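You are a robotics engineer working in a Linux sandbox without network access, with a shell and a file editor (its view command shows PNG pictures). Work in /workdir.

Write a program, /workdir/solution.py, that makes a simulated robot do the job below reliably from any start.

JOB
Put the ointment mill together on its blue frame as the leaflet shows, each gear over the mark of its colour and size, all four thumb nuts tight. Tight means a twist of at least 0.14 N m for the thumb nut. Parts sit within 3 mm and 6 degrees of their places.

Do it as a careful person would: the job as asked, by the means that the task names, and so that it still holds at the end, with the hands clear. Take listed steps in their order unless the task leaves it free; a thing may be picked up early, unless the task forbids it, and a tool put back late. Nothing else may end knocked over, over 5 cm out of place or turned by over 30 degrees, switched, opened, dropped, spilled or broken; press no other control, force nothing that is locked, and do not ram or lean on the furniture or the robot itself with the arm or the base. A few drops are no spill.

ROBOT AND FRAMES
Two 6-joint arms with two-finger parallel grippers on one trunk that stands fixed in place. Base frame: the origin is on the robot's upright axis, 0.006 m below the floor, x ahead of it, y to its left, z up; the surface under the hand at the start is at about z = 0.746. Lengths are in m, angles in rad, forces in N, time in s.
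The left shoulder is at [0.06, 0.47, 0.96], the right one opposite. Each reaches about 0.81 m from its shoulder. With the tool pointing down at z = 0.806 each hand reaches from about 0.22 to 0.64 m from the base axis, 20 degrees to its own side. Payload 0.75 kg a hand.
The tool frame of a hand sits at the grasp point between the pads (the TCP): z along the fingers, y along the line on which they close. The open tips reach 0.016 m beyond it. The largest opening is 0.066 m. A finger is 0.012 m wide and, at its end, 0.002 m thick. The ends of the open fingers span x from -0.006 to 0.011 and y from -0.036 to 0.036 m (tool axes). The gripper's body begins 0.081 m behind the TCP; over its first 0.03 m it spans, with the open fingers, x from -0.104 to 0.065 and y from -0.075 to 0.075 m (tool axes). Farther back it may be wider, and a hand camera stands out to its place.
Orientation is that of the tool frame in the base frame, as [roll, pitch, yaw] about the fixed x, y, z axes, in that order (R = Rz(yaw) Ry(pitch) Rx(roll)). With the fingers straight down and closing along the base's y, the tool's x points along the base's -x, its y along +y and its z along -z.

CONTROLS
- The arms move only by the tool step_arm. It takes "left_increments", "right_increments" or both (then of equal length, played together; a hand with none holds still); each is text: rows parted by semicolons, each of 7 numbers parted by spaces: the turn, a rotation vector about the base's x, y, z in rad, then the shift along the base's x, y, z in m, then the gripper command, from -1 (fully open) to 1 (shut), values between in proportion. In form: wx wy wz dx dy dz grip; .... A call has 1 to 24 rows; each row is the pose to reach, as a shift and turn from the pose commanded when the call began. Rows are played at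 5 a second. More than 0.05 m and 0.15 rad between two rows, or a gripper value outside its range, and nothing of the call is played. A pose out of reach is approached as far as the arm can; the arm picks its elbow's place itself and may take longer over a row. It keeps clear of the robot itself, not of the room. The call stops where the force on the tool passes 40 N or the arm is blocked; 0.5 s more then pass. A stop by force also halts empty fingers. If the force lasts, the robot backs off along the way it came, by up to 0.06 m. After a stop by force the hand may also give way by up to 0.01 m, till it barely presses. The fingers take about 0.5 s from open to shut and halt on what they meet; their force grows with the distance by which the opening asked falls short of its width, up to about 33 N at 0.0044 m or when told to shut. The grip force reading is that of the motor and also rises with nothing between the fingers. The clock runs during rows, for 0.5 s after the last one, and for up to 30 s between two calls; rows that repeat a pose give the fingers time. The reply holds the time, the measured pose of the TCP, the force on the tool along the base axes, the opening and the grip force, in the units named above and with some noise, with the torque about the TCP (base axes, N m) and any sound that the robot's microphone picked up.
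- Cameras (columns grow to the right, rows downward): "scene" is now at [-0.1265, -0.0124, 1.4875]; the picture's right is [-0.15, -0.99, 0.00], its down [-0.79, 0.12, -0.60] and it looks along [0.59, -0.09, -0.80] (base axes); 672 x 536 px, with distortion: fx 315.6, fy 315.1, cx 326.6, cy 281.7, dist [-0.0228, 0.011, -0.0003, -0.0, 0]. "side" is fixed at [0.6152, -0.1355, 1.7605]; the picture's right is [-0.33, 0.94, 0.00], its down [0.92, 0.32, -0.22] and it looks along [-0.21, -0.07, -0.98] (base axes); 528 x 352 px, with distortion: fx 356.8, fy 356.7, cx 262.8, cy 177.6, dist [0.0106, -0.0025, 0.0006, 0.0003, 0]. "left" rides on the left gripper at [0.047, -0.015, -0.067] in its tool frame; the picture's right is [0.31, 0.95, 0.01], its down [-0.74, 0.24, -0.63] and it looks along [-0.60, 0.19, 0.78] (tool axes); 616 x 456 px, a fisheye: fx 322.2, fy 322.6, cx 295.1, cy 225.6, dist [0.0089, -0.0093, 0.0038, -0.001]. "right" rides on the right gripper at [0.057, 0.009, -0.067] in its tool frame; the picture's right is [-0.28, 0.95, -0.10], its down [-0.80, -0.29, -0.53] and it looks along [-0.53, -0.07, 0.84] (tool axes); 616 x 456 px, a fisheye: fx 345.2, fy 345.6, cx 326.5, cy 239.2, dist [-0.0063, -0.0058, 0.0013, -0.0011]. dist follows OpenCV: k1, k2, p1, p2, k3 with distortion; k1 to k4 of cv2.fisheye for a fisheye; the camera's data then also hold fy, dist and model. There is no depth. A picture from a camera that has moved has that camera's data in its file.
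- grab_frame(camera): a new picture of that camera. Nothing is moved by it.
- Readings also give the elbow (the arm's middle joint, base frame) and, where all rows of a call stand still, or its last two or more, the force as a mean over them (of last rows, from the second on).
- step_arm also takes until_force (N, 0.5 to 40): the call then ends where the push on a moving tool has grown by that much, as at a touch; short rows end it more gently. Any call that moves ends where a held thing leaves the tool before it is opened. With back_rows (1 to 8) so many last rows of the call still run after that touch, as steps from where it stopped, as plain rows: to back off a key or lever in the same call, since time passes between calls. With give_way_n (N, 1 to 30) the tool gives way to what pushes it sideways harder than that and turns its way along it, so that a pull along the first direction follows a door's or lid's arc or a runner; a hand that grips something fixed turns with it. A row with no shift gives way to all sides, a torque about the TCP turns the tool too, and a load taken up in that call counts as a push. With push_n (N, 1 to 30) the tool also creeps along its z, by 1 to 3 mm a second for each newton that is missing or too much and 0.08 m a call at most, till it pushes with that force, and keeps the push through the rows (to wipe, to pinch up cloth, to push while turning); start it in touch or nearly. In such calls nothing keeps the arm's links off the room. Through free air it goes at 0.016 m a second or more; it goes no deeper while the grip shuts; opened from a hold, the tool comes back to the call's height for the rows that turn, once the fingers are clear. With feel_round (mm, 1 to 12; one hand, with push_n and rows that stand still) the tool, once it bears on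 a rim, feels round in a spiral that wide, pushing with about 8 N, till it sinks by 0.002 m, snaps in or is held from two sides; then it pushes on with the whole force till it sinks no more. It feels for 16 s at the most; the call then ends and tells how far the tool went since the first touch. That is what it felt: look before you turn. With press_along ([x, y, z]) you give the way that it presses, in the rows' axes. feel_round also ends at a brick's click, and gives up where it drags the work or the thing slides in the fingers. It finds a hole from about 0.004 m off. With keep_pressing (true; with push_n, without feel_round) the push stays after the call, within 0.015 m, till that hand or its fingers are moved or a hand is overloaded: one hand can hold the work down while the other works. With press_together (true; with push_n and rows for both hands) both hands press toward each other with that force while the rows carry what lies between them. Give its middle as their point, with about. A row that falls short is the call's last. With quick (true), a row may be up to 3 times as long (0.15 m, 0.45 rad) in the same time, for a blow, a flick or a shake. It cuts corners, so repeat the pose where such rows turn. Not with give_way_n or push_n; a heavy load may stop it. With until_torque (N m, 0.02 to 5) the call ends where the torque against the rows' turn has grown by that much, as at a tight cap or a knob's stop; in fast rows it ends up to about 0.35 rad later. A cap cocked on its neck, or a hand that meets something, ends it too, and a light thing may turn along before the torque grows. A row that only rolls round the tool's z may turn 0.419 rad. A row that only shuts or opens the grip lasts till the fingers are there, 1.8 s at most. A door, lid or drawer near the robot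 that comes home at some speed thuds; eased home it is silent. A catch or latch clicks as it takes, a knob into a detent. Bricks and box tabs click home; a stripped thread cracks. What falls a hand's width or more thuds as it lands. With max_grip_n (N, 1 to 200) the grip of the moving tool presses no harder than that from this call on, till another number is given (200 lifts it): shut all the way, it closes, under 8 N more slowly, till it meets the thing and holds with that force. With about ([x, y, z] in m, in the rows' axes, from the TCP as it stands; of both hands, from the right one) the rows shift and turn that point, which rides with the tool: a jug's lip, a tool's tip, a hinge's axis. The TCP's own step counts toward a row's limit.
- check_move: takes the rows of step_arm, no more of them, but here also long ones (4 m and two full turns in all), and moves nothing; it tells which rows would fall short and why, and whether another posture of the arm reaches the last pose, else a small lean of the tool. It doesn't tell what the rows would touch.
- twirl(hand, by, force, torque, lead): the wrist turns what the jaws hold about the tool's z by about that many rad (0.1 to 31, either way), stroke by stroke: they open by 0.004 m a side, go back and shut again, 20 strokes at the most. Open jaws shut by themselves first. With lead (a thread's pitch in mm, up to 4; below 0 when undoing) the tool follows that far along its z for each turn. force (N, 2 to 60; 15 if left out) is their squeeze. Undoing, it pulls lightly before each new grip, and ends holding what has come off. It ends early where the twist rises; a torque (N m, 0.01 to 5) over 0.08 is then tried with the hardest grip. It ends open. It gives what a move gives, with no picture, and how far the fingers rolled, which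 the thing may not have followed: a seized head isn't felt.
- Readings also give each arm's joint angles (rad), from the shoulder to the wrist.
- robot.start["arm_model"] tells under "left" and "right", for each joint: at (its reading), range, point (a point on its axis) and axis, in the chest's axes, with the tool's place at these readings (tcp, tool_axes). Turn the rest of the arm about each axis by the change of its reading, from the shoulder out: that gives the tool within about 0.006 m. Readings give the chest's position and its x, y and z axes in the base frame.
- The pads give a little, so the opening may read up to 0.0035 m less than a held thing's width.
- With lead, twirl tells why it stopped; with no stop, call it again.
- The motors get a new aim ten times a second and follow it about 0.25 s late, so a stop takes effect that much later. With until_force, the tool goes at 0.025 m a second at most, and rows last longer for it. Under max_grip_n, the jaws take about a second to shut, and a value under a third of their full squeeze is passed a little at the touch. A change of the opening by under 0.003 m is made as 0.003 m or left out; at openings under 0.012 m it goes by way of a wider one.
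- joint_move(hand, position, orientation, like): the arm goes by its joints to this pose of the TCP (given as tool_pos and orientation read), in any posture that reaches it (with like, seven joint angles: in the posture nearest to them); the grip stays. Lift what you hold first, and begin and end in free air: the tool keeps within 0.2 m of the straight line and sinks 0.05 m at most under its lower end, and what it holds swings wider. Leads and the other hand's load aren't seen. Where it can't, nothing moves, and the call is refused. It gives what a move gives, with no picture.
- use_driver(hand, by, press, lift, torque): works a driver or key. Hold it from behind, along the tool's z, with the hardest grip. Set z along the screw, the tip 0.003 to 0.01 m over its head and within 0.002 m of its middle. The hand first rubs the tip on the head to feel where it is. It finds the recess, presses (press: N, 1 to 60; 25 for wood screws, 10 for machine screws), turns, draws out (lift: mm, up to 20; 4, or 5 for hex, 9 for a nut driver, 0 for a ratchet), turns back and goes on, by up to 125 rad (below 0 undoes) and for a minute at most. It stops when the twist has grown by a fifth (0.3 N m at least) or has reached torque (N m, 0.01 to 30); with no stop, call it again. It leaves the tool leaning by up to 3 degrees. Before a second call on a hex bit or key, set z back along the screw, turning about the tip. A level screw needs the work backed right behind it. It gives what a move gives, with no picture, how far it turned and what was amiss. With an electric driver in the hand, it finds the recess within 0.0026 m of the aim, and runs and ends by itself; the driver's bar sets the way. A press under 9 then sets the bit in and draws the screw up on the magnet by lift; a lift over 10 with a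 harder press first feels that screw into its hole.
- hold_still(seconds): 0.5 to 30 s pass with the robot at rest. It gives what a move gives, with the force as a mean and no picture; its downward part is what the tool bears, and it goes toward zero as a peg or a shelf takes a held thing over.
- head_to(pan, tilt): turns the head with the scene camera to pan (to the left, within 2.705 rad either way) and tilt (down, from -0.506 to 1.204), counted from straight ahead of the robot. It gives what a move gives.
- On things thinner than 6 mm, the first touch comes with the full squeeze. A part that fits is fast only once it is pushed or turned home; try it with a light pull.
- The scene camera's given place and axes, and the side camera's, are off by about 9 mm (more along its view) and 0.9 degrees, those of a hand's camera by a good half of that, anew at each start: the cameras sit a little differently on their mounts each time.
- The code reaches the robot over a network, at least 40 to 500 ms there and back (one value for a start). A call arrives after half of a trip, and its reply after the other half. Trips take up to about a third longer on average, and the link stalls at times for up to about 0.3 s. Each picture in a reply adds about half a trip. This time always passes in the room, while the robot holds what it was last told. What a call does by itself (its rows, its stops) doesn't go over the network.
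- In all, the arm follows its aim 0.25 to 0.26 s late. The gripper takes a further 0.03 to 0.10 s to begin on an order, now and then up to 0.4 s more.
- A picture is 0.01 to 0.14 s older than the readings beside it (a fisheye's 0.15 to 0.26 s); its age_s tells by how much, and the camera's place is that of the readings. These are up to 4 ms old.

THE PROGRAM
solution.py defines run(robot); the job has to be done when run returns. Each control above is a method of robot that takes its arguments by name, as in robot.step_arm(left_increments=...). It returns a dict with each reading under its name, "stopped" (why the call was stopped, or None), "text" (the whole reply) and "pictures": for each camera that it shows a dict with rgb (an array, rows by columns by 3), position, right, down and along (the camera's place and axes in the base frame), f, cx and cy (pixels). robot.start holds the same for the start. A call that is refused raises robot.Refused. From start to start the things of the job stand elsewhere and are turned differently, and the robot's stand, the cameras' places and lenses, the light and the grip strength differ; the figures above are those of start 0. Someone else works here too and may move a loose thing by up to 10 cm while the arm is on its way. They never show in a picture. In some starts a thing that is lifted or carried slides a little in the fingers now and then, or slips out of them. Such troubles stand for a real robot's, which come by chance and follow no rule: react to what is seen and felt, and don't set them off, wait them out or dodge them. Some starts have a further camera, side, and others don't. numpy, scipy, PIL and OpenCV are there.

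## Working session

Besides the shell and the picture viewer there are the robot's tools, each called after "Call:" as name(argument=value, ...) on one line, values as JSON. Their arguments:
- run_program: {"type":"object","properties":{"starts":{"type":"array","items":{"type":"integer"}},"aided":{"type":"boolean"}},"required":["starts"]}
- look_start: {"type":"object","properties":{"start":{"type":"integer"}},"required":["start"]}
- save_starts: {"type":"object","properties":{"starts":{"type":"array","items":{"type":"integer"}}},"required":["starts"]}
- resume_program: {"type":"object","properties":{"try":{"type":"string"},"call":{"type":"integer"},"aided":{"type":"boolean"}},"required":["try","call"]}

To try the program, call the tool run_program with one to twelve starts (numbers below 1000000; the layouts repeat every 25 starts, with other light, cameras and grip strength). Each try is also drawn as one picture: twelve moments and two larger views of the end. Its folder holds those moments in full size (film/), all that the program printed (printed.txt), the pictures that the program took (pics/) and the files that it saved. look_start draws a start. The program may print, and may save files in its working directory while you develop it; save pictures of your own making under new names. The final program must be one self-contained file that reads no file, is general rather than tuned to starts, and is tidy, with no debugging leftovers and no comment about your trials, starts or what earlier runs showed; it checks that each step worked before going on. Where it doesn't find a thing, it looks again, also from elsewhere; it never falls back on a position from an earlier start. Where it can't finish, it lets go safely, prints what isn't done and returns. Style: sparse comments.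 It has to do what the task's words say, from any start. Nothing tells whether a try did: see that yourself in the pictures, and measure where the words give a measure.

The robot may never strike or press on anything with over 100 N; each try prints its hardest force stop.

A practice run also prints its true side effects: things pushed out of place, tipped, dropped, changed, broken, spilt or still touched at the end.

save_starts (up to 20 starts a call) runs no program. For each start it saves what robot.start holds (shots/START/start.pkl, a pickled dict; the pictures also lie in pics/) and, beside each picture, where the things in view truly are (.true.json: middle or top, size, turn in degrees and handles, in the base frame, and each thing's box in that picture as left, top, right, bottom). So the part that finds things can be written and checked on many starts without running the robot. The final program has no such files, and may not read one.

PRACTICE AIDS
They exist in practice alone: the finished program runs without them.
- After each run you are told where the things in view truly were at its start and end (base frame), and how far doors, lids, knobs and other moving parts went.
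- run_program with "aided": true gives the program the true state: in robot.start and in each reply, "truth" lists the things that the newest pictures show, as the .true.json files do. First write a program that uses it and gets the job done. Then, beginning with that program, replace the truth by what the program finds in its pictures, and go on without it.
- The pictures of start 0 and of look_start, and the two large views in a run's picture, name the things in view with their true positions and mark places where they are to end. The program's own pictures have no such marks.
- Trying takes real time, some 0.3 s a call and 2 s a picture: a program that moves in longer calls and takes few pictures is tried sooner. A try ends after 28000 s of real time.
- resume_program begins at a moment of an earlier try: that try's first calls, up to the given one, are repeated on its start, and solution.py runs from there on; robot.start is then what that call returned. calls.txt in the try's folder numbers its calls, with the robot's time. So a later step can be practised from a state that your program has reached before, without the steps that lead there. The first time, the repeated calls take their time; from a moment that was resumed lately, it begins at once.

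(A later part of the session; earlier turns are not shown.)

View /workdir/tmp/m.png

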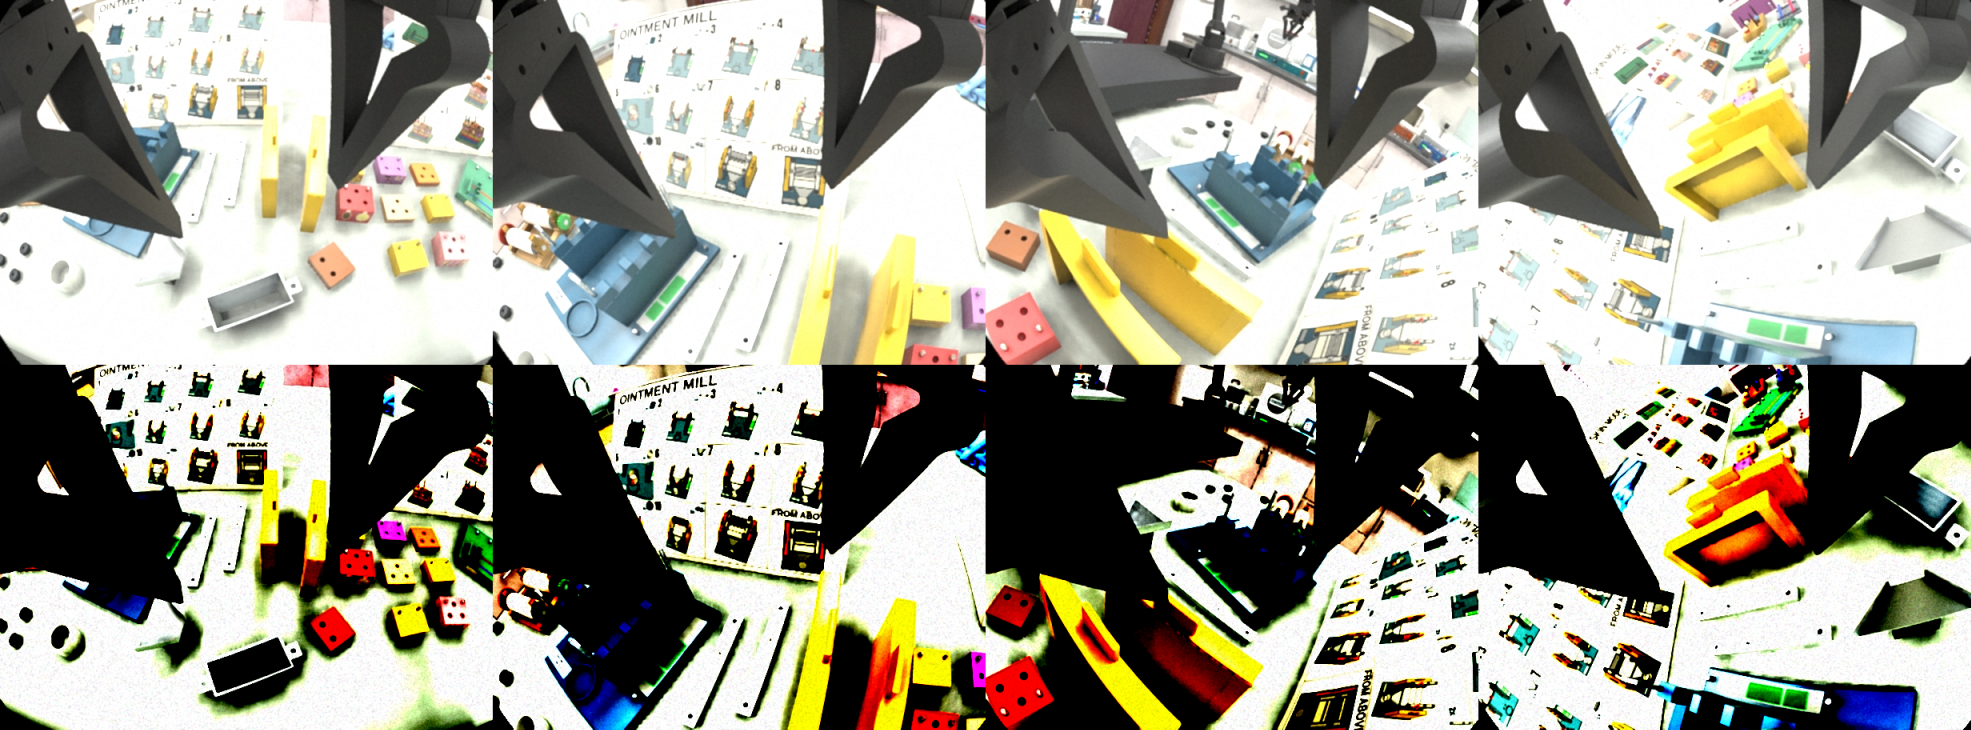

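```bash
cd /workdir && diff -r src tmp/src_033; cmp solution.py tmp/final_033.py && echo same; wc -l src/*.py; cat src/e_view.py
```

```text
diff -r src/e_view.py tmp/src_033/e_view.py
37d36
<         self.glare = cv2.blur(self.rgb.min(2), (5, 5)) > 246
diff -r src/f_fit.py tmp/src_033/f_fit.py
66c66
<             shares.append(weights)
---
>             shares.append(weights.sum())
69,71c69
<     # Where the picture is overexposed, a missing edge says little.
<     due = [np.maximum(w, s.weights * (1 - 0.75 * s.view.glare[s.view.cell(s.pixels)])) for s, w in zip(sightings, shares)]
<     return step, information, np.concatenate(shares).sum() / np.concatenate(due).sum()
---
>     return step, information, sum(shares) / sum(s.weights.sum() for s in sightings)
same
   113 src/a_geom.py
   157 src/b_shape.py
   261 src/c_models.py
   167 src/d_belief.py
   166 src/e_view.py
   168 src/f_fit.py
   311 src/g_arm.py
   248 src/h_world.py
   317 src/i_plan.py
   181 src/j_work.py
   236 src/k_hand.py
   232 src/l_job.py
  2557 total
# ---------------------------------------------------------------- pictures

BINS = 8
# For each paint, the range of hue, saturation and brightness against the room's white.
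COLOURS = (((178, 0.12, 0), (238, 1, 9)), ((36, 0.38, 0.3), (62, 1, 9)), ((-20, 0.35, 0), (20, 1, 9)),
           ((95, 0.25, 0), (160, 1, 9)), ((20, 0.33, 0), (52, 1, 9)), ((-60, 0, 0), (300, 0.22, 0.6)),
           ((-60, 0, 0.6), (300, 0.2, 9)), ((-60, 0, 0), (300, 0.22, 9)))


def camera_pose(picture):
    u, _, vt = np.linalg.svd(np.array([picture["right"], picture["down"], picture["along"]]).T)
    return pose(picture["position"], u @ vt)


def bin_of(normals):
    return np.rint(np.arctan2(normals[..., 1], normals[..., 0]) * BINS / np.pi).astype(int) % BINS


class View:
    """A picture with its lens, its camera and the parts of the robot that block it."""

    def __init__(self, picture, camera, blockers=()):
        self.camera, self.blockers, self.T = camera, list(blockers), camera.T
        self.rgb = np.ascontiguousarray(picture["rgb"], dtype=np.uint8)
        self.size = np.array(self.rgb.shape[1::-1])
        self.focal = np.array([picture["f"], picture.get("fy", picture["f"])])
        self.centre = np.array([picture["cx"], picture["cy"]])
        self.fisheye = picture.get("model") == "fisheye"
        self.dist = np.r_[picture.get("dist", ()), np.zeros(5)]
        self.image = cv2.GaussianBlur(np.sqrt(self.rgb.astype(np.float32) + 12) * 20, (0, 0), 0.6)
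        self.free = np.zeros(self.rgb.shape[:2], np.uint8)
        self.free[3:-3, 3:-3] = 1
        if self.fisheye:
            rows, columns = np.indices(self.free.shape)
            self.free[np.hypot(columns - self.size[0] / 2, rows - self.size[1] / 2) > 0.44 * norm(self.size)] = 0
        self.distances, self.paints = self._edge_distances(), self._paints()
        self.glare = cv2.blur(self.rgb.min(2), (5, 5)) > 246

    def _paints(self):
        smooth = cv2.GaussianBlur(self.rgb.astype(np.float32), (0, 0), 1) + 1
        pixels = smooth[::4, ::4].reshape(-1, 3)
        pixels = pixels[pixels.max(1) >= 0.7 * np.percentile(pixels.max(1), 90)]
        paleness = pixels.min(1) / pixels.max(1)
        hsv = cv2.cvtColor(smooth / np.median(pixels[paleness >= min(0.75, np.median(paleness))], 0), cv2.COLOR_RGB2HSV)
        hsv[..., 0] = (hsv[..., 0] + 60) % 360 - 60
        paints = np.array([cv2.inRange(hsv, np.array(low, float), np.array(high, float)) > 0 for low, high in COLOURS])
        # In the shade, black takes on the tint of what stands beside it.
        paints[PAINTS.index("black")] |= (hsv[..., 1] < 0.55) & (hsv[..., 2] < 0.35)
        return paints

    def _edge_distances(self):
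        """For each direction, how many pixels it is to the nearest edge that runs that way."""
        smooth = cv2.GaussianBlur(self.image, (0, 0), 0.6)
        dx, dy = cv2.Sobel(smooth, cv2.CV_32F, 1, 0), cv2.Sobel(smooth, cv2.CV_32F, 0, 1)
        channel = np.hypot(dx, dy).argmax(2)[..., None]
        dx, dy = (np.take_along_axis(d, channel, 2)[..., 0] for d in (dx, dy))
        low = max(14.0, 2.5 * np.percentile(np.hypot(dx, dy), 30))
        edges = cv2.Canny((4 * dx).astype(np.int16), (4 * dy).astype(np.int16), 4 * low, 8 * low, L2gradient=True) > 0
        angle = np.arctan2(dy, dx)
        return np.array([cv2.distanceTransform(np.uint8(~edges | (abs(np.sin(angle - k * np.pi / BINS)) > 0.34)),
                                               cv2.DIST_L2, 3).clip(0, 200) for k in range(BINS)], np.float16)

    def uncovered(self, solids):
        rows, columns = np.mgrid[1:self.size[1]:3, 1:self.size[0]:3]
        far = self.eye + 2 * self.rays(np.c_[columns.ravel(), rows.ravel()])
        mask = cv2.resize(np.uint8(self.sees(far, solids).reshape(rows.shape)), self.size.tolist())
        return cv2.erode(mask * self.free, np.ones((3, 3), np.uint8))

    def evidence(self, solids, width):
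        """For each edge direction and each paint, what a pixel says for it where the solids don't explain it."""
        near = 1 / (1 + (np.float32(self.distances) / np.float32(width)) ** 2)
        edges = [layer - cv2.blur(layer, (int(10 * width) | 1,) * 2) for layer in near]
        return np.float16(np.concatenate([edges, self.paints - np.float32(0.6)]) * self.uncovered(solids))

    def refresh(self):
        self.T = self.camera.T
        return self

    def moved(self, T):
        """The same lens at another pose."""
        view = copy.copy(self)
        view.T = T
        return view

    @property
    def eye(self):
        return self.T[:3, 3]

    def _lens(self, points):
        x, y, z = np.moveaxis(points, -1, 0)
        k = self.dist
        if self.fisheye:
            r = np.maximum(np.hypot(x, y), 1e-9)
            angle = np.arctan2(r, z)
            a2 = np.minimum(angle * angle, 2)
            gain = angle * (1 + a2 * (k[0] + a2 * (k[1] + a2 * (k[2] + a2 * k[3])))) / r
            return np.stack([x * gain, y * gain], -1)
        x, y = x / np.maximum(z, 1e-3), y / np.maximum(z, 1e-3)
        r2 = np.minimum(x * x + y * y, 3)
        gain = 1 + r2 * (k[0] + r2 * (k[1] + r2 * k[4])) + 2 * k[2] * y + 2 * k[3] * x
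        return np.stack([x * gain + k[3] * r2, y * gain + k[2] * r2], -1)

    def project(self, points):
        return self._lens((points - self.eye) @ self.T[:3, :3]) * self.focal + self.centre

    def rays(self, pixels):
        wanted = (np.asarray(pixels, float) - self.centre) / self.focal
        guess = wanted.copy()
        for _ in range(5):
            r = np.maximum(norm(guess), 1e-9)[..., None]
            ray = np.concatenate([guess, r / np.tan(r) if self.fisheye else np.ones_like(r)], -1)
            guess = guess + wanted - self._lens(ray)
        return unit(ray) @ self.T[:3, :3].T

    def cell(self, pixels):
        index = np.clip(np.rint(pixels), 0, self.size - 1).astype(np.intp)
        return index[..., 1], index[..., 0]

    def colours(self, points):
        around = self.project(points) + np.array(list(itertools.product((-1, 0, 1), repeat=2)))[:, None]
        return self.rgb[self.cell(around)].mean(0) + 1

    def shows(self, pixels):
        return self.free[self.cell(pixels)] > 0

    def sees(self, points, solids):
        keep = self.shows(self.project(points))
        for solid in solids:
            if keep.any():
                keep[keep] = ~solid.hides(self.eye, points[keep] + 2 * MM * unit(self.eye - points[keep]), 0.3 * MM)
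        return keep

    def edges(self, solid, others=(), framed=True):
        """The visible edge points of a solid: places, normals in the picture and weights."""
        points, tangents, weights = solid.shape.outline(solid.local(self.eye))
        points, tangents = solid.world(points), tangents @ solid.T[:3, :3].T
        spread = norm(np.cross(unit(points - self.eye), tangents))
        keep = (spread > 0.2) & (self.sees(points, others) if framed else True)
        points, tangents = points[keep], tangents[keep]
        along = unit(self.project(points + 1e-4 * tangents) - self.project(points))
        return points, along[:, ::-1] * [-1, 1], (weights * np.minimum(1, 1.5 * spread))[keep]

    def slopes(self, points, origin):
        """Pixels that each point moves for a shift, a turn about the base's origin and a growth from `origin`."""
        pixels = self.project(points)
        g = np.stack([self.project(points + 1e-5 * e) - pixels for e in np.eye(3)], 2) / 1e-5
        return np.concatenate([g, np.cross(points[:, None], g), g @ (points - origin)[..., None]], 2)

    def steps(self, pixels, normals, span, count=4):
        """Offsets and strengths (0 to 1) of the clearest changes of colour along each normal."""
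        offsets = np.arange(-span - 1.5, span + 1.6, 0.5)
        line = pixels[:, None] + offsets[:, None] * normals[:, None]
        along = (normals[:, ::-1] * [1, -1])[:, None]
        profile = sum(cv2.remap(self.image, (line + d * along).astype(np.float32), None, cv2.INTER_CUBIC,
                                borderMode=cv2.BORDER_REPLICATE) for d in (-1.5, -0.5, 0.5, 1.5)) / 4
        change = norm(profile[:, 2:] - profile[:, :-2]) / np.sqrt(3)
        before, here, after = change[:, :-2], change[:, 1:-1], change[:, 2:]
        nearby = cv2.dilate(change, np.ones((1, 11), np.uint8))[:, 1:-1]
        peak = (here > before) & (here >= after) & (here > 0.35 * nearby) & self.shows(line[:, 2:-2])
        place = offsets[2:-2] + 0.25 * (after - before) / np.maximum(2 * here - before - after, 1e-6)
        strength = np.where(peak, here, 0)
        best = np.argsort(-strength, 1)[:, :count]
        strength = np.take_along_axis(strength, best, 1)
        return np.where(strength > 0, np.take_along_axis(place, best, 1), 99), strength ** 2 / (strength ** 2 + 12)
```

```bash
cd /workdir && cat src/f_fit.py; cat dev/blown.py
```

```text
# ---------------------------------------------------------------- fitting bodies to pictures

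class Sighting:
    """The edges of one body in one view, and how they move with the unknowns."""

    def __init__(self, belief, root, view, body, others):
        solid = body.solid()
        hiding = [other.solid() for other in others + view.blockers if other is not body]
        points, self.normals, self.weights = view.refresh().edges(solid, hiding)
        self.view, self.pixels = view, view.project(points)
        self.slopes = view.slopes(points, solid.T[:3, 3])
        self.across = (self.slopes * self.normals[..., None]).sum(1)
        motion = belief.matrix(body.twists()) - belief.matrix(view.camera.twists())
        self.motion = np.vstack([motion, belief.matrix([(body.scale, np.eye(1) / solid.scale)])]) @ root
        middle = points.mean(0) if len(points) else solid.middle
        blur = 0.1 * MM + 0.0005 * norm(middle - view.eye)
        floor = np.zeros((7, 7))
        floor[:6, :6] = twist_matrix(pose(middle)) * np.repeat([blur, blur / body.shape.reach], 3)
        floor[:, 6] = np.r_[solid.T[:3, 3] - middle, 0, 0, 0, 1] * blur / body.shape.reach
        self.floor = floor @ floor.T


def align(sightings, rng):
    """Searches the range that the belief allows for the step that lays the edges on those of the pictures."""
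    picks = [rng.permutation(len(s.pixels))[:220] for s in sightings]
    moves = [(s.slopes[p] @ s.motion) for s, p in zip(sightings, picks)]
    stacked = np.concatenate(moves)
    _, sizes, axes = np.linalg.svd(stacked.reshape(-1, stacked.shape[2]), full_matrices=False)
    sizes = sizes / np.sqrt(len(stacked))
    axes, sizes = axes[sizes > 0.7], sizes[sizes > 0.7]
    if not len(sizes) or sizes[0] < 1.5:
        return np.zeros(stacked.shape[2])
    moves = [m @ axes.T for m in moves]

    def merit(steps, width):
        total = 0
        for s, p, m in zip(sightings, picks, moves):
            cells = s.view.cell(s.pixels[p] + np.einsum("pak,nk->npa", m, steps, optimize=True))
            distances = np.float32(s.view.distances[(bin_of(s.normals[p]), *cells)])
            total = total + 1 / (1 + (distances / width) ** 2) @ s.weights[p]
        return total / len(stacked) - 0.004 * (steps ** 2).sum(1)

    steps = np.vstack([np.zeros(len(sizes)), 1.3 * rng.normal(size=(2500, len(sizes)))])
    for width in np.geomspace(max(2.0, sizes[0] / 4), 1.2, 7):
        best = steps[np.argsort(-merit(steps, width))[:40]]
        scatter = rng.normal(size=(800, len(sizes))) * np.minimum(0.6 * width / sizes, 0.6)
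        steps = np.vstack([best, np.tile(best, (20, 1)) + scatter])
    return best[0] @ axes


def match(sightings, moved, span, widths):
    """Least squares on the nearest edges; gives the step, its information and the share of edges that agree."""
    found = [s.view.steps(s.pixels, s.normals, span) for s in sightings]
    own = [np.zeros(7) for _ in sightings]
    for width in np.repeat(widths, 2):
        information, pull, terms, shares = np.eye(len(moved)), -moved, [], []
        for s, (offsets, strengths), twist in zip(sightings, found, own):
            fits = strengths * np.exp(-0.5 * ((offsets - (s.across @ twist)[:, None]) / width) ** 2)
            weights = s.weights * fits.max(1)
            weighted = s.across.T * weights * 0.3 / width ** 2
            h, c = weighted @ s.across, weighted @ offsets[np.arange(len(fits)), fits.argmax(1)]
            soften = np.linalg.inv(np.eye(7) + h @ s.floor)
            terms.append((soften @ h, soften @ c))
            information = information + s.motion.T @ terms[-1][0] @ s.motion
            pull = pull + s.motion.T @ terms[-1][1]
            shares.append(weights)
        step = np.linalg.solve(information, pull)
        own = [s.motion @ step + s.floor @ (c - h @ s.motion @ step) for s, (h, c) in zip(sightings, terms)]
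    # Where the picture is overexposed, a missing edge says little.
    due = [np.maximum(w, s.weights * (1 - 0.75 * s.view.glare[s.view.cell(s.pixels)])) for s, w in zip(sightings, shares)]
    return step, information, np.concatenate(shares).sum() / np.concatenate(due).sum()


def fit(belief, pairs, others=(), search=True):
    """Updates the belief from (view, body) pairs; gives the share of edges that agree and how many there are."""
    root, moved = belief.root(), np.zeros(len(belief.owners))
    for span, widths in [(0, None)] * search + [(7, (3, 2, 1.4)), (4, (1.4, 1.0))]:
        sightings = [Sighting(belief, root, view, body, list(others)) for view, body in pairs]
        sightings = [s for s in sightings if s.weights.sum() > 8]
        if not sightings:
            return 0.0, 0.0
        if widths is None:
            step = align(sightings, np.random.default_rng(0))
        else:
            step, information, share = match(sightings, moved, span, widths)
        belief.nudge(root @ step)
        moved = moved + step
    cov = root @ np.linalg.solve(information, root.T)
    belief.cov = (cov + cov.T) / 2
    return share, sum(s.weights.sum() for s in sightings)


def paint_share(views, body, others):
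    """How well the colours agree, for the paint that agrees least."""
    solid, hits, counts = body.solid(), np.zeros(len(PAINTS)), np.zeros(len(PAINTS))
    for view in views:
        points, paints = body.shape.surface(solid.local(view.refresh().eye))
        points = solid.world(points)
        seen = view.sees(points, [other.solid() for other in others + view.blockers if other is not body])
        np.add.at(hits, paints, seen * view.paints[(paints, *view.cell(view.project(points)))])
        np.add.at(counts, paints, seen)
    return min(((hits + 2) / (counts + 2))[PAINTS.index(paint)] for paint in body.shape.paints
               if paint != "steel" or set(body.shape.paints) == {"steel"})


TILE, CELLS = 0.14, 29
OFFSETS = np.array(list(itertools.product(np.linspace(-1, 1, CELLS), repeat=2)))
KNOTS = np.array(list(itertools.product((-1, 0, 1), (-1, 0, 1), (0,))))
BLEND = np.prod([np.where(k == 0, 1 - u * u, u * (u + k) / 2)
                 for u, k in zip(OFFSETS.T[..., None], KNOTS.T)], 0).astype(np.float32)


def tile_merit(view, evidence, solid):
    """How well the picture bears out the solid at each cell of the tile around it."""
    points, normals, weights = view.edges(solid, framed=False)
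    every = slice(None, None, len(points) // 70 + 1)
    spots, paints = solid.shape.surface(solid.local(view.eye))
    points = np.vstack([points[every], solid.world(spots[::2])])
    layers = np.r_[bin_of(normals[every]), BINS + paints[::2]]
    weights = np.r_[weights[every] / weights[every].sum(), np.full(len(spots[::2]), 0.35 / len(spots[::2]))]
    knots = view.project(points + KNOTS[:, None] * TILE / 2).astype(np.float32) + np.float32(0.5)
    columns, rows = (np.clip(BLEND @ knots[..., i], 0, int(view.size[i]) - 1).astype(np.int32) for i in (0, 1))
    return np.float32(evidence.take((layers * view.size[1] + rows) * view.size[0] + columns)) @ np.float32(weights)


def best_first(scored):
    return sorted(scored, key=lambda entry: -entry[0])


def distinct(scored, apart, lever=0.0):
    """The best of the scored poses that lie so far apart; a turn counts as the way of a point at `lever`."""
    kept = []
    for score, T in best_first(scored)[:80]:
        if all(norm(gap(T, known) * np.repeat([1, lever], 3)) > apart for _, known in kept):
            kept.append((score, T))
    return kept


def scan(views, body, rest, region, others):
    """The merits and poses, turned from `rest` about the upright, at which the body shows best on the table."""
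    others = [other.solid() for other in others if other is not body]
    hiding = [others + [b.solid() for b in view.refresh().blockers] for view in views]
    arc = 2 * np.pi / (body.shape.folds if abs(rest[2, 2]) > 0.99 else 1)
    count = int(arc * norm(apply(rest, body.shape.corners)[:, :2]).max() / (7 * MM)) + 1
    wanted = [PAINTS.index(paint) for paint in set(body.shape.paints)]
    evidence, peaks = {}, []
    for x, y in itertools.product(*(np.arange(low + TILE / 2, high + TILE / 2 - MM, TILE) for low, high in region)):
        height = apply(rest, body.shape.middle)[2]
        probes = np.c_[OFFSETS[::4] * (TILE / 2 + 0.7 * body.shape.reach) + (x, y), np.full(len(OFFSETS[::4]), height)]
        seen = [view.sees(probes, solids) for view, solids in zip(views, hiding)]
        worth = [s.mean() ** 2 / max(0.3, norm(view.eye - (x, y, height))) for view, s in zip(views, seen)]
        chosen = [i for i in np.argsort(worth)[::-1][:3] if seen[i].mean() > 0.15]
        shown = [views[i].paints[(slice(None), *views[i].cell(views[i].project(probes[seen[i]])))] for i in chosen]
        if not chosen or np.hstack(shown)[wanted].any(1).mean() < 0.6:
            continue
        for i in chosen:
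            if i not in evidence:
                evidence[i] = views[i].evidence(hiding[i], np.clip(0.7 / (views[i].eye[2] - height), 1.2, 4))
        yaws = np.arange(count) * arc / count
        merits = np.array([np.mean([tile_merit(views[i], evidence[i], body.solid(flat_pose(x, y, 0, yaw) @ rest))
                                    for i in chosen], 0) for yaw in yaws])
        best = merits.max(0).reshape(CELLS, CELLS)
        for cell in np.flatnonzero(best == cv2.dilate(best, np.ones((5, 5), np.uint8))):
            T = flat_pose(*(OFFSETS[cell] * TILE / 2 + (x, y)), 0, yaws[merits[:, cell].argmax()]) @ rest
            peaks.append((best.flat[cell], T))
    return distinct(peaks, 0.018)


# blown.py PAT...: redo the survey's search and print scores of true (*) and false trials
exec(open('/workdir/dev/env.py').read())
import json
def trues(run_):
    try:
        j=undump(sorted(glob.glob('/workdir/runs/%s/st/*best_carry*'%run_))[0])[0]; return [(p.name,p.solid().middle[:2]) for p in j.world.parts]
    except IndexError:
        N={'gear guard':'guard','outlet chute':'chute','catch pot':'pot'}; out={}
        for f in glob.glob('/workdir/runs/%s/raw/*.truth'%run_):
            for t in pickle.load(open(f,'rb')): out[N.get(t['name'],t['name']),tuple(np.round(t['centre'][:2],2))]=np.array(t['centre'][:2])
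        return [(k[0],v) for k,v in out.items()]
for pat in sys.argv[1:]:
    run_=pat.split('/')[0]; TT=trues(run_); job,a,k=ld(pat if '/' in pat else pat+'/st/00[56]?_find.pkl'); w=job.world; views=a[1]; out=[]
    over='over' in pat; ut=w.upright_trials
    def f(kind,*b):
        r=ut(kind,*b); mid=lambda T: apply(T,kind.shape.middle*w.size)[:2]; P=[p for n,p in TT if n==kind.name and (not over or abs(p-a[0]).max()<0.14)]
        out.append('%s %s f%.2f'%(kind.name.split()[0][:5],'/'.join('%.2f'%max([0]+[s for s,T in r if norm(mid(T)-p)<0.013]) for p in P),max([0]+[s for s,T in r if all(norm(mid(T)-p)>0.03 for p in P)])))
        return r
    w.upright_trials=f
    if over: w.parts=[p for p in w.parts if p.kind not in (BAR,POT,CHUTE,HOPPER) or abs(p.T[:2,3]-a[0]).max()>0.14]
    for kd in KIT:
        if job.missing(kd): w.find(kd,views,*([np.c_[a[0]-0.14,a[0]+0.14]] if over else []),count=job.missing(kd))
    print(pat[9:],len(w.parts),' | '.join(out),flush=True)
```

```bash
cd /workdir && cat src/h_world.py
```

```text
# ---------------------------------------------------------------- the things on the table

WORKSPACE = ((0.2, 0.76), (-0.66, 0.46))
KIT = (GUARD, DRIVE, FEED, OUTLET, CHUTE, NUT, HOPPER, POT, BAR)
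# Plain shapes have to agree better with the pictures, since much else is a little like them.
PROOF = {BAR: 0.66, NUT: 0.64, POT: 0.6, GUARD: 0.56}
FLIP = pose(R=rot(EZ * np.pi))
LATTICE = np.array(list(itertools.product(np.linspace(-1, 1, 5), repeat=3)))


class Part(Body):
    def __init__(self, kind, world, T):
        super().__init__(kind.name, kind.shape, world.table, inv(world.table.T) @ T, world.scale)
        self.kind, self.seat, self.tight, self.carry, self.origin = kind, None, False, None, None

    @property
    def toppled(self):
        return tilt_of(self.T) > 14 * DEG

    @property
    def holds(self):
        return self.kind.grasps + self.kind.rescues if self.toppled else self.kind.grasps

    def twins(self):
        """Its pose, and those that it may be mistaken for."""
        if self.kind in ROLLERS and self.toppled:
            rolled = [self.T @ pose(R=rot(EX * roll * DEG)) for roll in range(30, 360, 30)]
            return [self.T] + [T for T in rolled if tilt_of(T) < 135 * DEG]
        if self.kind is NUT and not self.toppled:
            return [self.T, turned(self.T, self.T[:3, 0] * np.pi, self.solid().middle)]
        return [self.T, self.T @ FLIP][:1 + (self.shape.folds == 2 > self.kind.turns)]


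class Lost(Trouble):
    """A part is not where it was thought to be."""

    def __init__(self, part):
        super().__init__(f"the {part.name} is not where it was", part)


class World:
    """Where the table, the frame and the parts are believed to be."""

    def __init__(self):
        self.belief = Belief()
        self.table, self.scale = Node(None, pose((0.45, 0, 0.74))), Numbers([0.96])
        self.belief.start(self.table.offset, [0, 0, 8 * MM, 0, 0, 0])
        self.belief.start(self.scale, [0.03])
        self.frame, self.cradle, self.cradle_home, self.slots, self.parts = None, None, None, [], []
        self.rear, self.sides, self.overview = WORKSPACE[0][1], WORKSPACE[1], None
        self.table_colour, self.first_seen, self.last_seen = None, [], {}

    @property
    def size(self):
        return self.scale.value[0]

    @property
    def height(self):
        return self.table.T[2, 3]

    @property
    def bodies(self):
        return [body for body in (self.frame, self.cradle) if body] + self.parts

    def solids(self, *left_out):
        return [body.solid() for body in self.bodies if body not in left_out]

    @property
    def mill(self):
        return [self.frame] + [part for part in self.parts if part.seat]

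    @property
    def cradled(self):
        return [part for part in self.parts if part.parent is self.cradle]

    def loose(self, *kinds):
        return [part for part in self.parts if part.kind in kinds and not part.seat]

    def seat_pose(self, seat, frame=None):
        return (self.frame.T if frame is None else frame) @ flat_pose(*np.array(seat[:3]) * MM * self.size, seat[3] * DEG)

    def occupant(self, seat):
        return next((part for part in self.parts if part.seat == seat), None)

    def place(self, part, seat, T):
        """Of the poses in which a part fits its seat, the one most like T."""
        seated, arc = self.seat_pose(seat), 2 * np.pi / part.kind.turns
        turn = np.round(wrap(yaw_of(T) - yaw_of(seated)) / arc) * arc
        return Node(self.frame, inv(self.frame.T) @ seated @ flat_pose(0, 0, -THREAD * self.size * part.tight, turn))

    def rest(self, kind, attitude, lift=0.0):
        """The pose of a part that lies on the table in this attitude, about the base's axis."""
        corners = kind.shape.corners @ attitude.T * self.size
        middle = (corners.min(0) + corners.max(0)) / 2
        return pose((-middle[0], -middle[1], self.height + lift - corners[:, 2].min()), attitude)

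    def bearer(self, T):
        """What a loose part at this pose moves with."""
        slotted = tilt_of(T) < 10 * DEG and any(norm(gap(T, slot.T)[:3]) < 6 * MM for slot in self.slots)
        return self.cradle if slotted else self.table

    def stands(self, part):
        """Whether the part is taken to stand squarely on the table."""
        return part.parent is self.table and tilt_of(part.T) < 0.1 * DEG and part.T[2, 3] < self.height + 5 * MM

    def doubt(self, part, shift, turn, afresh=True):
        """Lets a part be off by about this much, in the ways in which it can move."""
        rise, tilt = (0.2 * MM, 0) if self.stands(part) else (np.clip(2 * MM, shift / 2, shift), turn)
        if afresh:
            self.belief.drop(part.offset)
        self.belief.loosen(part.offset, np.kron(np.eye(2), part.T[:3, :3].T) * [shift, shift, rise, tilt, tilt, turn])

    def judge(self, part, views):
        """Fits the part to the views and tells how well it agrees with them, from 0 to about 1."""
        share, amount = fit(self.belief, [(view, part) for view in views], self.bodies)
        score = share * amount / (amount + 6)
        if part.parent is not self.table:
            return score
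        score *= min(1.0, paint_share(views, part, self.bodies) / (0.55 if part.toppled else 0.65))
        # The chute's tray has nearly the colour of the table.
        score *= 1.15 if part.kind is CHUTE else 1
        return score - (0 if self.stands(part) else np.clip(25 * (abs(self.hover(part)) - 1.5 * MM), 0, 0.12))

    def hover(self, part):
        """How far the part would float clear of everything, or, below zero, sink into something."""
        solid = part.solid()
        return min(solid.bottom - self.height, clearance([solid], self.solids(part), 0.01))

    def track(self, part, views, least=0.5, poses=None, lead=0.0):
        """Refines a part from the best of some poses; changes nothing where the pictures don't bear it out."""
        before, best, after = self.belief.snapshot(), least, None
        for T in poses or [part.T]:
            part.hang(part.parent, T)
            score = self.judge(part, views)
            if score > best + (lead if after else 0):
                best, after = score, self.belief.snapshot()
            self.belief.restore(before)
        self.belief.restore(after or before)
        return best if after else 0.0

    def best_views(self, part, views, count=4):
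        solid = part.solid()
        worth = [view.refresh().edges(solid, self.solids(part) + [b.solid() for b in view.blockers])[2].sum()
                 / norm(view.eye - solid.middle) for view in views]
        return [views[i] for i in np.argsort(worth)[::-1][:count]]

    def trial(self, kind, T, views, shift, turn):
        """The score and the pose of a part that is fitted from T on; the belief stays as it is."""
        part, before = Part(kind, self, T), self.belief.snapshot()
        self.doubt(part, shift, turn)
        views = self.best_views(part, views)
        score = self.track(part, views, 0.3, part.twins())
        result = score + (0.1 * self.hole_contrast(part, views) if kind is BAR else 0), part.T
        self.belief.restore(before)
        return result

    def hole_contrast(self, bar, views):
        """How clearly the holes of a clamp bar are darker than its top, from 0 to 1."""
        solid, ratios = bar.solid(), [1.0]
        for view, y in itertools.product(views, BAR_HOLES):
            points = solid.world(np.array([(0, y, 12), (0, y - 7, 12), (0, y + 7, 12), (-6, y, 12), (6, y, 12)]) * MM)
            hiding = self.solids(bar) + [blocker.solid() for blocker in view.refresh().blockers]
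            if solid.local(view.eye)[2] > 0.05 and view.sees(points, hiding).all():
                hole, *top = view.colours(points).mean(1)
                ratios.append(hole / min(top))
        return np.clip((0.8 - np.median(ratios)) / 0.25, 0, 1)

    def peaks(self, kind, rest, views, region):
        return scan(views, Part(kind, self, rest), rest, region, [self.frame] + self.parts)

    def upright_trials(self, kind, views, region, count):
        rest, trials = pose(EZ * (self.height + CRADLE_HEIGHT * self.size * (kind in ROLLERS))), []
        for _, T in self.peaks(kind, rest, views, region)[:10 + 6 * count]:
            if len(trials) < 3 + 2 * count or sum(score > 0.62 for score, _ in trials) < count:
                trials.append(self.trial(kind, T, views, 5 * MM, 3 * DEG))
        return trials

    def fallen_trials(self, kind, views, region):
        """Trials in every attitude, on the table or on top of something."""
        rests = [self.rest(kind, attitude, lift) for attitude in kind.attitudes for lift in (0, 0.012, 0.024)]
        rests += [self.rest(kind, attitude) for attitude in kind.leanings]
        peaks = [peak for rest in rests for peak in self.peaks(kind, rest, views, region)[:4]]
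        trials = best_first(peaks)[:24]
        for keep, shift, turn in ((8, 6 * MM, 8 * DEG), (5, 3 * MM, 6 * DEG), (5, 2 * MM, 3 * DEG)):
            trials = distinct([self.trial(kind, T, views, shift, turn) for _, T in trials], 2 * MM, 0.03)[:keep]
        return [(score - 0.04, T) for score, T in trials]

    def find(self, kind, views, region=WORKSPACE, count=1, fallen=False):
        """Looks for parts of one kind and adds those that it finds."""
        trials, found = self.upright_trials(kind, views, region, count), []
        for score, T in best_first(trials + (self.fallen_trials(kind, views, region) if fallen else [])):
            part = Part(kind, self, T)
            part.hang(self.bearer(T), shifted(T, EZ * max(0, self.height - part.solid().bottom)))
            inside = part.solid().world(part.shape.inside)
            if (score > PROOF.get(kind, 0.52) and len(found) < count
                    and all(solid.distance(inside, MM) > 0 for solid in self.solids(self.cradle))):
                self.parts.append(part)
                found.append(part)
        return found

    def let_fall(self, part):
        """A part that has left the hand is first looked for in the free seat below it, if there is one."""
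        part.hang(self.table, part.T)
        for seat in (seat for kind, seat in STEPS if kind is part.kind and not self.occupant(seat)):
            place = self.place(part, seat, part.T).T
            if norm(gap(place, part.T)[:2]) < 0.025:
                part.hang(self.frame, place)

    def forget(self, part):
        self.parts.remove(part)
        self.last_seen[part.kind] = part.T[:2, 3]
        self.belief.drop(part.offset)

    def review(self, views, around):
        """Follows the loose parts near a place, which may have been knocked, and forgets those that are gone."""
        for part in self.loose(*KIT):
            if norm(part.T[:2, 3] - around) < 0.13:
                self.doubt(part, 4 * MM, 3 * DEG)
                if not self.track(part, views, 0.36):
                    self.forget(part)

    def bound(self, overview):
        """Notes the stretch of table that the kit takes up, and the cradle under the rollers."""
        middles = np.array([body.solid().middle for body in self.bodies])
        ends = [body.solid().world(body.shape.corners)[:, 0].max() for body in [self.frame] + self.loose(*ROLLERS)]
        self.rear = max(*ends, middles[:, 0].max() + 0.03) + 0.01
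        self.sides, self.overview = (middles[:, 1].min(), middles[:, 1].max() + 0.03), overview
        rollers = self.loose(*ROLLERS)
        x, y = np.mean([roller.T[:2, 3] for roller in rollers], 0)
        self.cradle_home = flat_pose(x, y, self.height, yaw_of(rollers[0].T))
        self.cradle = Body("cradle", CRADLE, self.table, inv(self.table.T) @ self.cradle_home, self.scale)
        for roller in rollers:
            roller.hang(self.cradle, roller.T)
            self.slots.append(Node(self.cradle, roller.offset.value))
        self.first_seen = self.solids(*self.loose(GUARD)) + [Solid(STAND, np.eye(4))]
        between = itertools.product(np.linspace(0.25, 0.5, 20), np.linspace(*self.sides, 40), [self.height])
        self.table_colour = np.median(overview.refresh().colours(np.array(list(between))), 0)

    def is_bare(self, solid):
        """Whether the first look around showed nothing but the kit and the table top under the solid and beside it."""
        outline = solid.world(solid.shape.middle + (solid.shape.half + 0.022) * LATTICE)
        points, view = np.c_[outline[:, :2], np.full(len(outline), self.height)], self.overview.refresh()
        others = points[np.ptp(np.log(view.colours(points) / self.table_colour), axis=1) > 0.09]
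        for known in self.first_seen:
            others = others[~known.hides(view.eye, others, 6 * MM)] if len(others) else others
        return len(others) < 0.07 * len(points)
```

```bash
cd /workdir && ls runs | tail -30; ls runs/036_start264 runs/036_start264/st | head -80; cat dev/expo.py; cat dev/env.py; cat dev/mk.sh; ls dev
```

```text
031_start238
031_start239
031_start240
031_start241
032_start242
032_start243
032_start244
032_start245
032_start246
032_start247
032_start248
032_start249
033_start250
033_start251
033_start252
033_start253
033_start254
033_start255
033_start256
033_start257
034_start258
034_start259
034_start260
034_start261
034_start262
034_start263
034_start264
034_start267
036_start264
036_start7
runs/036_start264:
calls.txt
end.pkl
film
film.png
log.txt
moves.txt
ov
pics
printed.txt
raw
solution.py
st

runs/036_start264/st:
0007_track.pkl
0059_calibrate.pkl
0059_find.pkl
0059_track.pkl
0069_over.pkl
0080_over.pkl
0090_over.pkl
import glob,cv2,numpy as np,re,sys
R={}
for f in glob.glob('/workdir/runs/0[23]*/pics/000_*.png')+glob.glob('/workdir/shots/*/pics/000_*.png'):
    m=re.search(r'(\d+)/pics/000_(\w+).png',f)
    if m[2] in('left','right','scene') and (int(m[1]),m[2]) not in R:
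        im=cv2.imread(f); R[int(m[1]),m[2]]=((im.min(2)>=248).mean(),np.percentile(im.max(2),75))
print(len(R)//3,'starts')
print('clipped',' '.join('%d%s:%.2f'%(k[0],k[1][0],v[0]) for k,v in sorted(R.items(),key=lambda e:-e[1][0])[:40]))
print('dark',' '.join('%d%s:%d'%(k[0],k[1][0],v[1]) for k,v in sorted(R.items(),key=lambda e:e[1][1])[:24]))
print('median p75',np.median([v[1] for v in R.values()]))
import os; os.environ['OMP_NUM_THREADS']=os.environ['OPENBLAS_NUM_THREADS']='1'
exec(open('/workdir/dev/off.py').read()); exec(compile(open('/workdir/dev/wrap.py').read(),'/workdir/dev/wrap.py','exec'))
def ld(pat):
    r=undump(sorted(glob.glob('/workdir/runs/'+pat))[0]); D.job=r[0] if isinstance(r,tuple) else r; return r
if not os.environ.get('V'): D.out=open(os.devnull,'w')
#!/bin/sh
cd /workdir; cat src/*.py dev/wrap.py dev/$1.py > solution.py; python3 -m pyflakes solution.py 2>/dev/null | head; python3 -m py_compile solution.py
an1.py
an2.py
an3.py
bare.py
base0.py
blown.py
cal.py
cams0.pkl
chk.py
e1.py
e2.py
e3.py
e4.py
e5.py
ed.py
env.py
expo.py
fake.py
fakefall.py
feas.py
fell.py
fellv.py
fing.py
fit.pkl
fitm.py
holes.py
ins.py
kin0.py
lay.py
lg.sh
lifts.py
mk.sh
models_p.py
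mont.py
mounts.pkl
mv.sh
nutflip.py
nutlift.py
nutsink.py
nutsize.py
off.py
par.json
pk.py
plot.py
refind.py
refinds.py
rise.py
s1.py
s2.py
s3.py
s4.py
s5.py
slides.py
stopb.py
strokes.py
surv.py
survstat.py
t1.py
tr.sh
tri.py
twinm.py
twists.py
wrap.py
```

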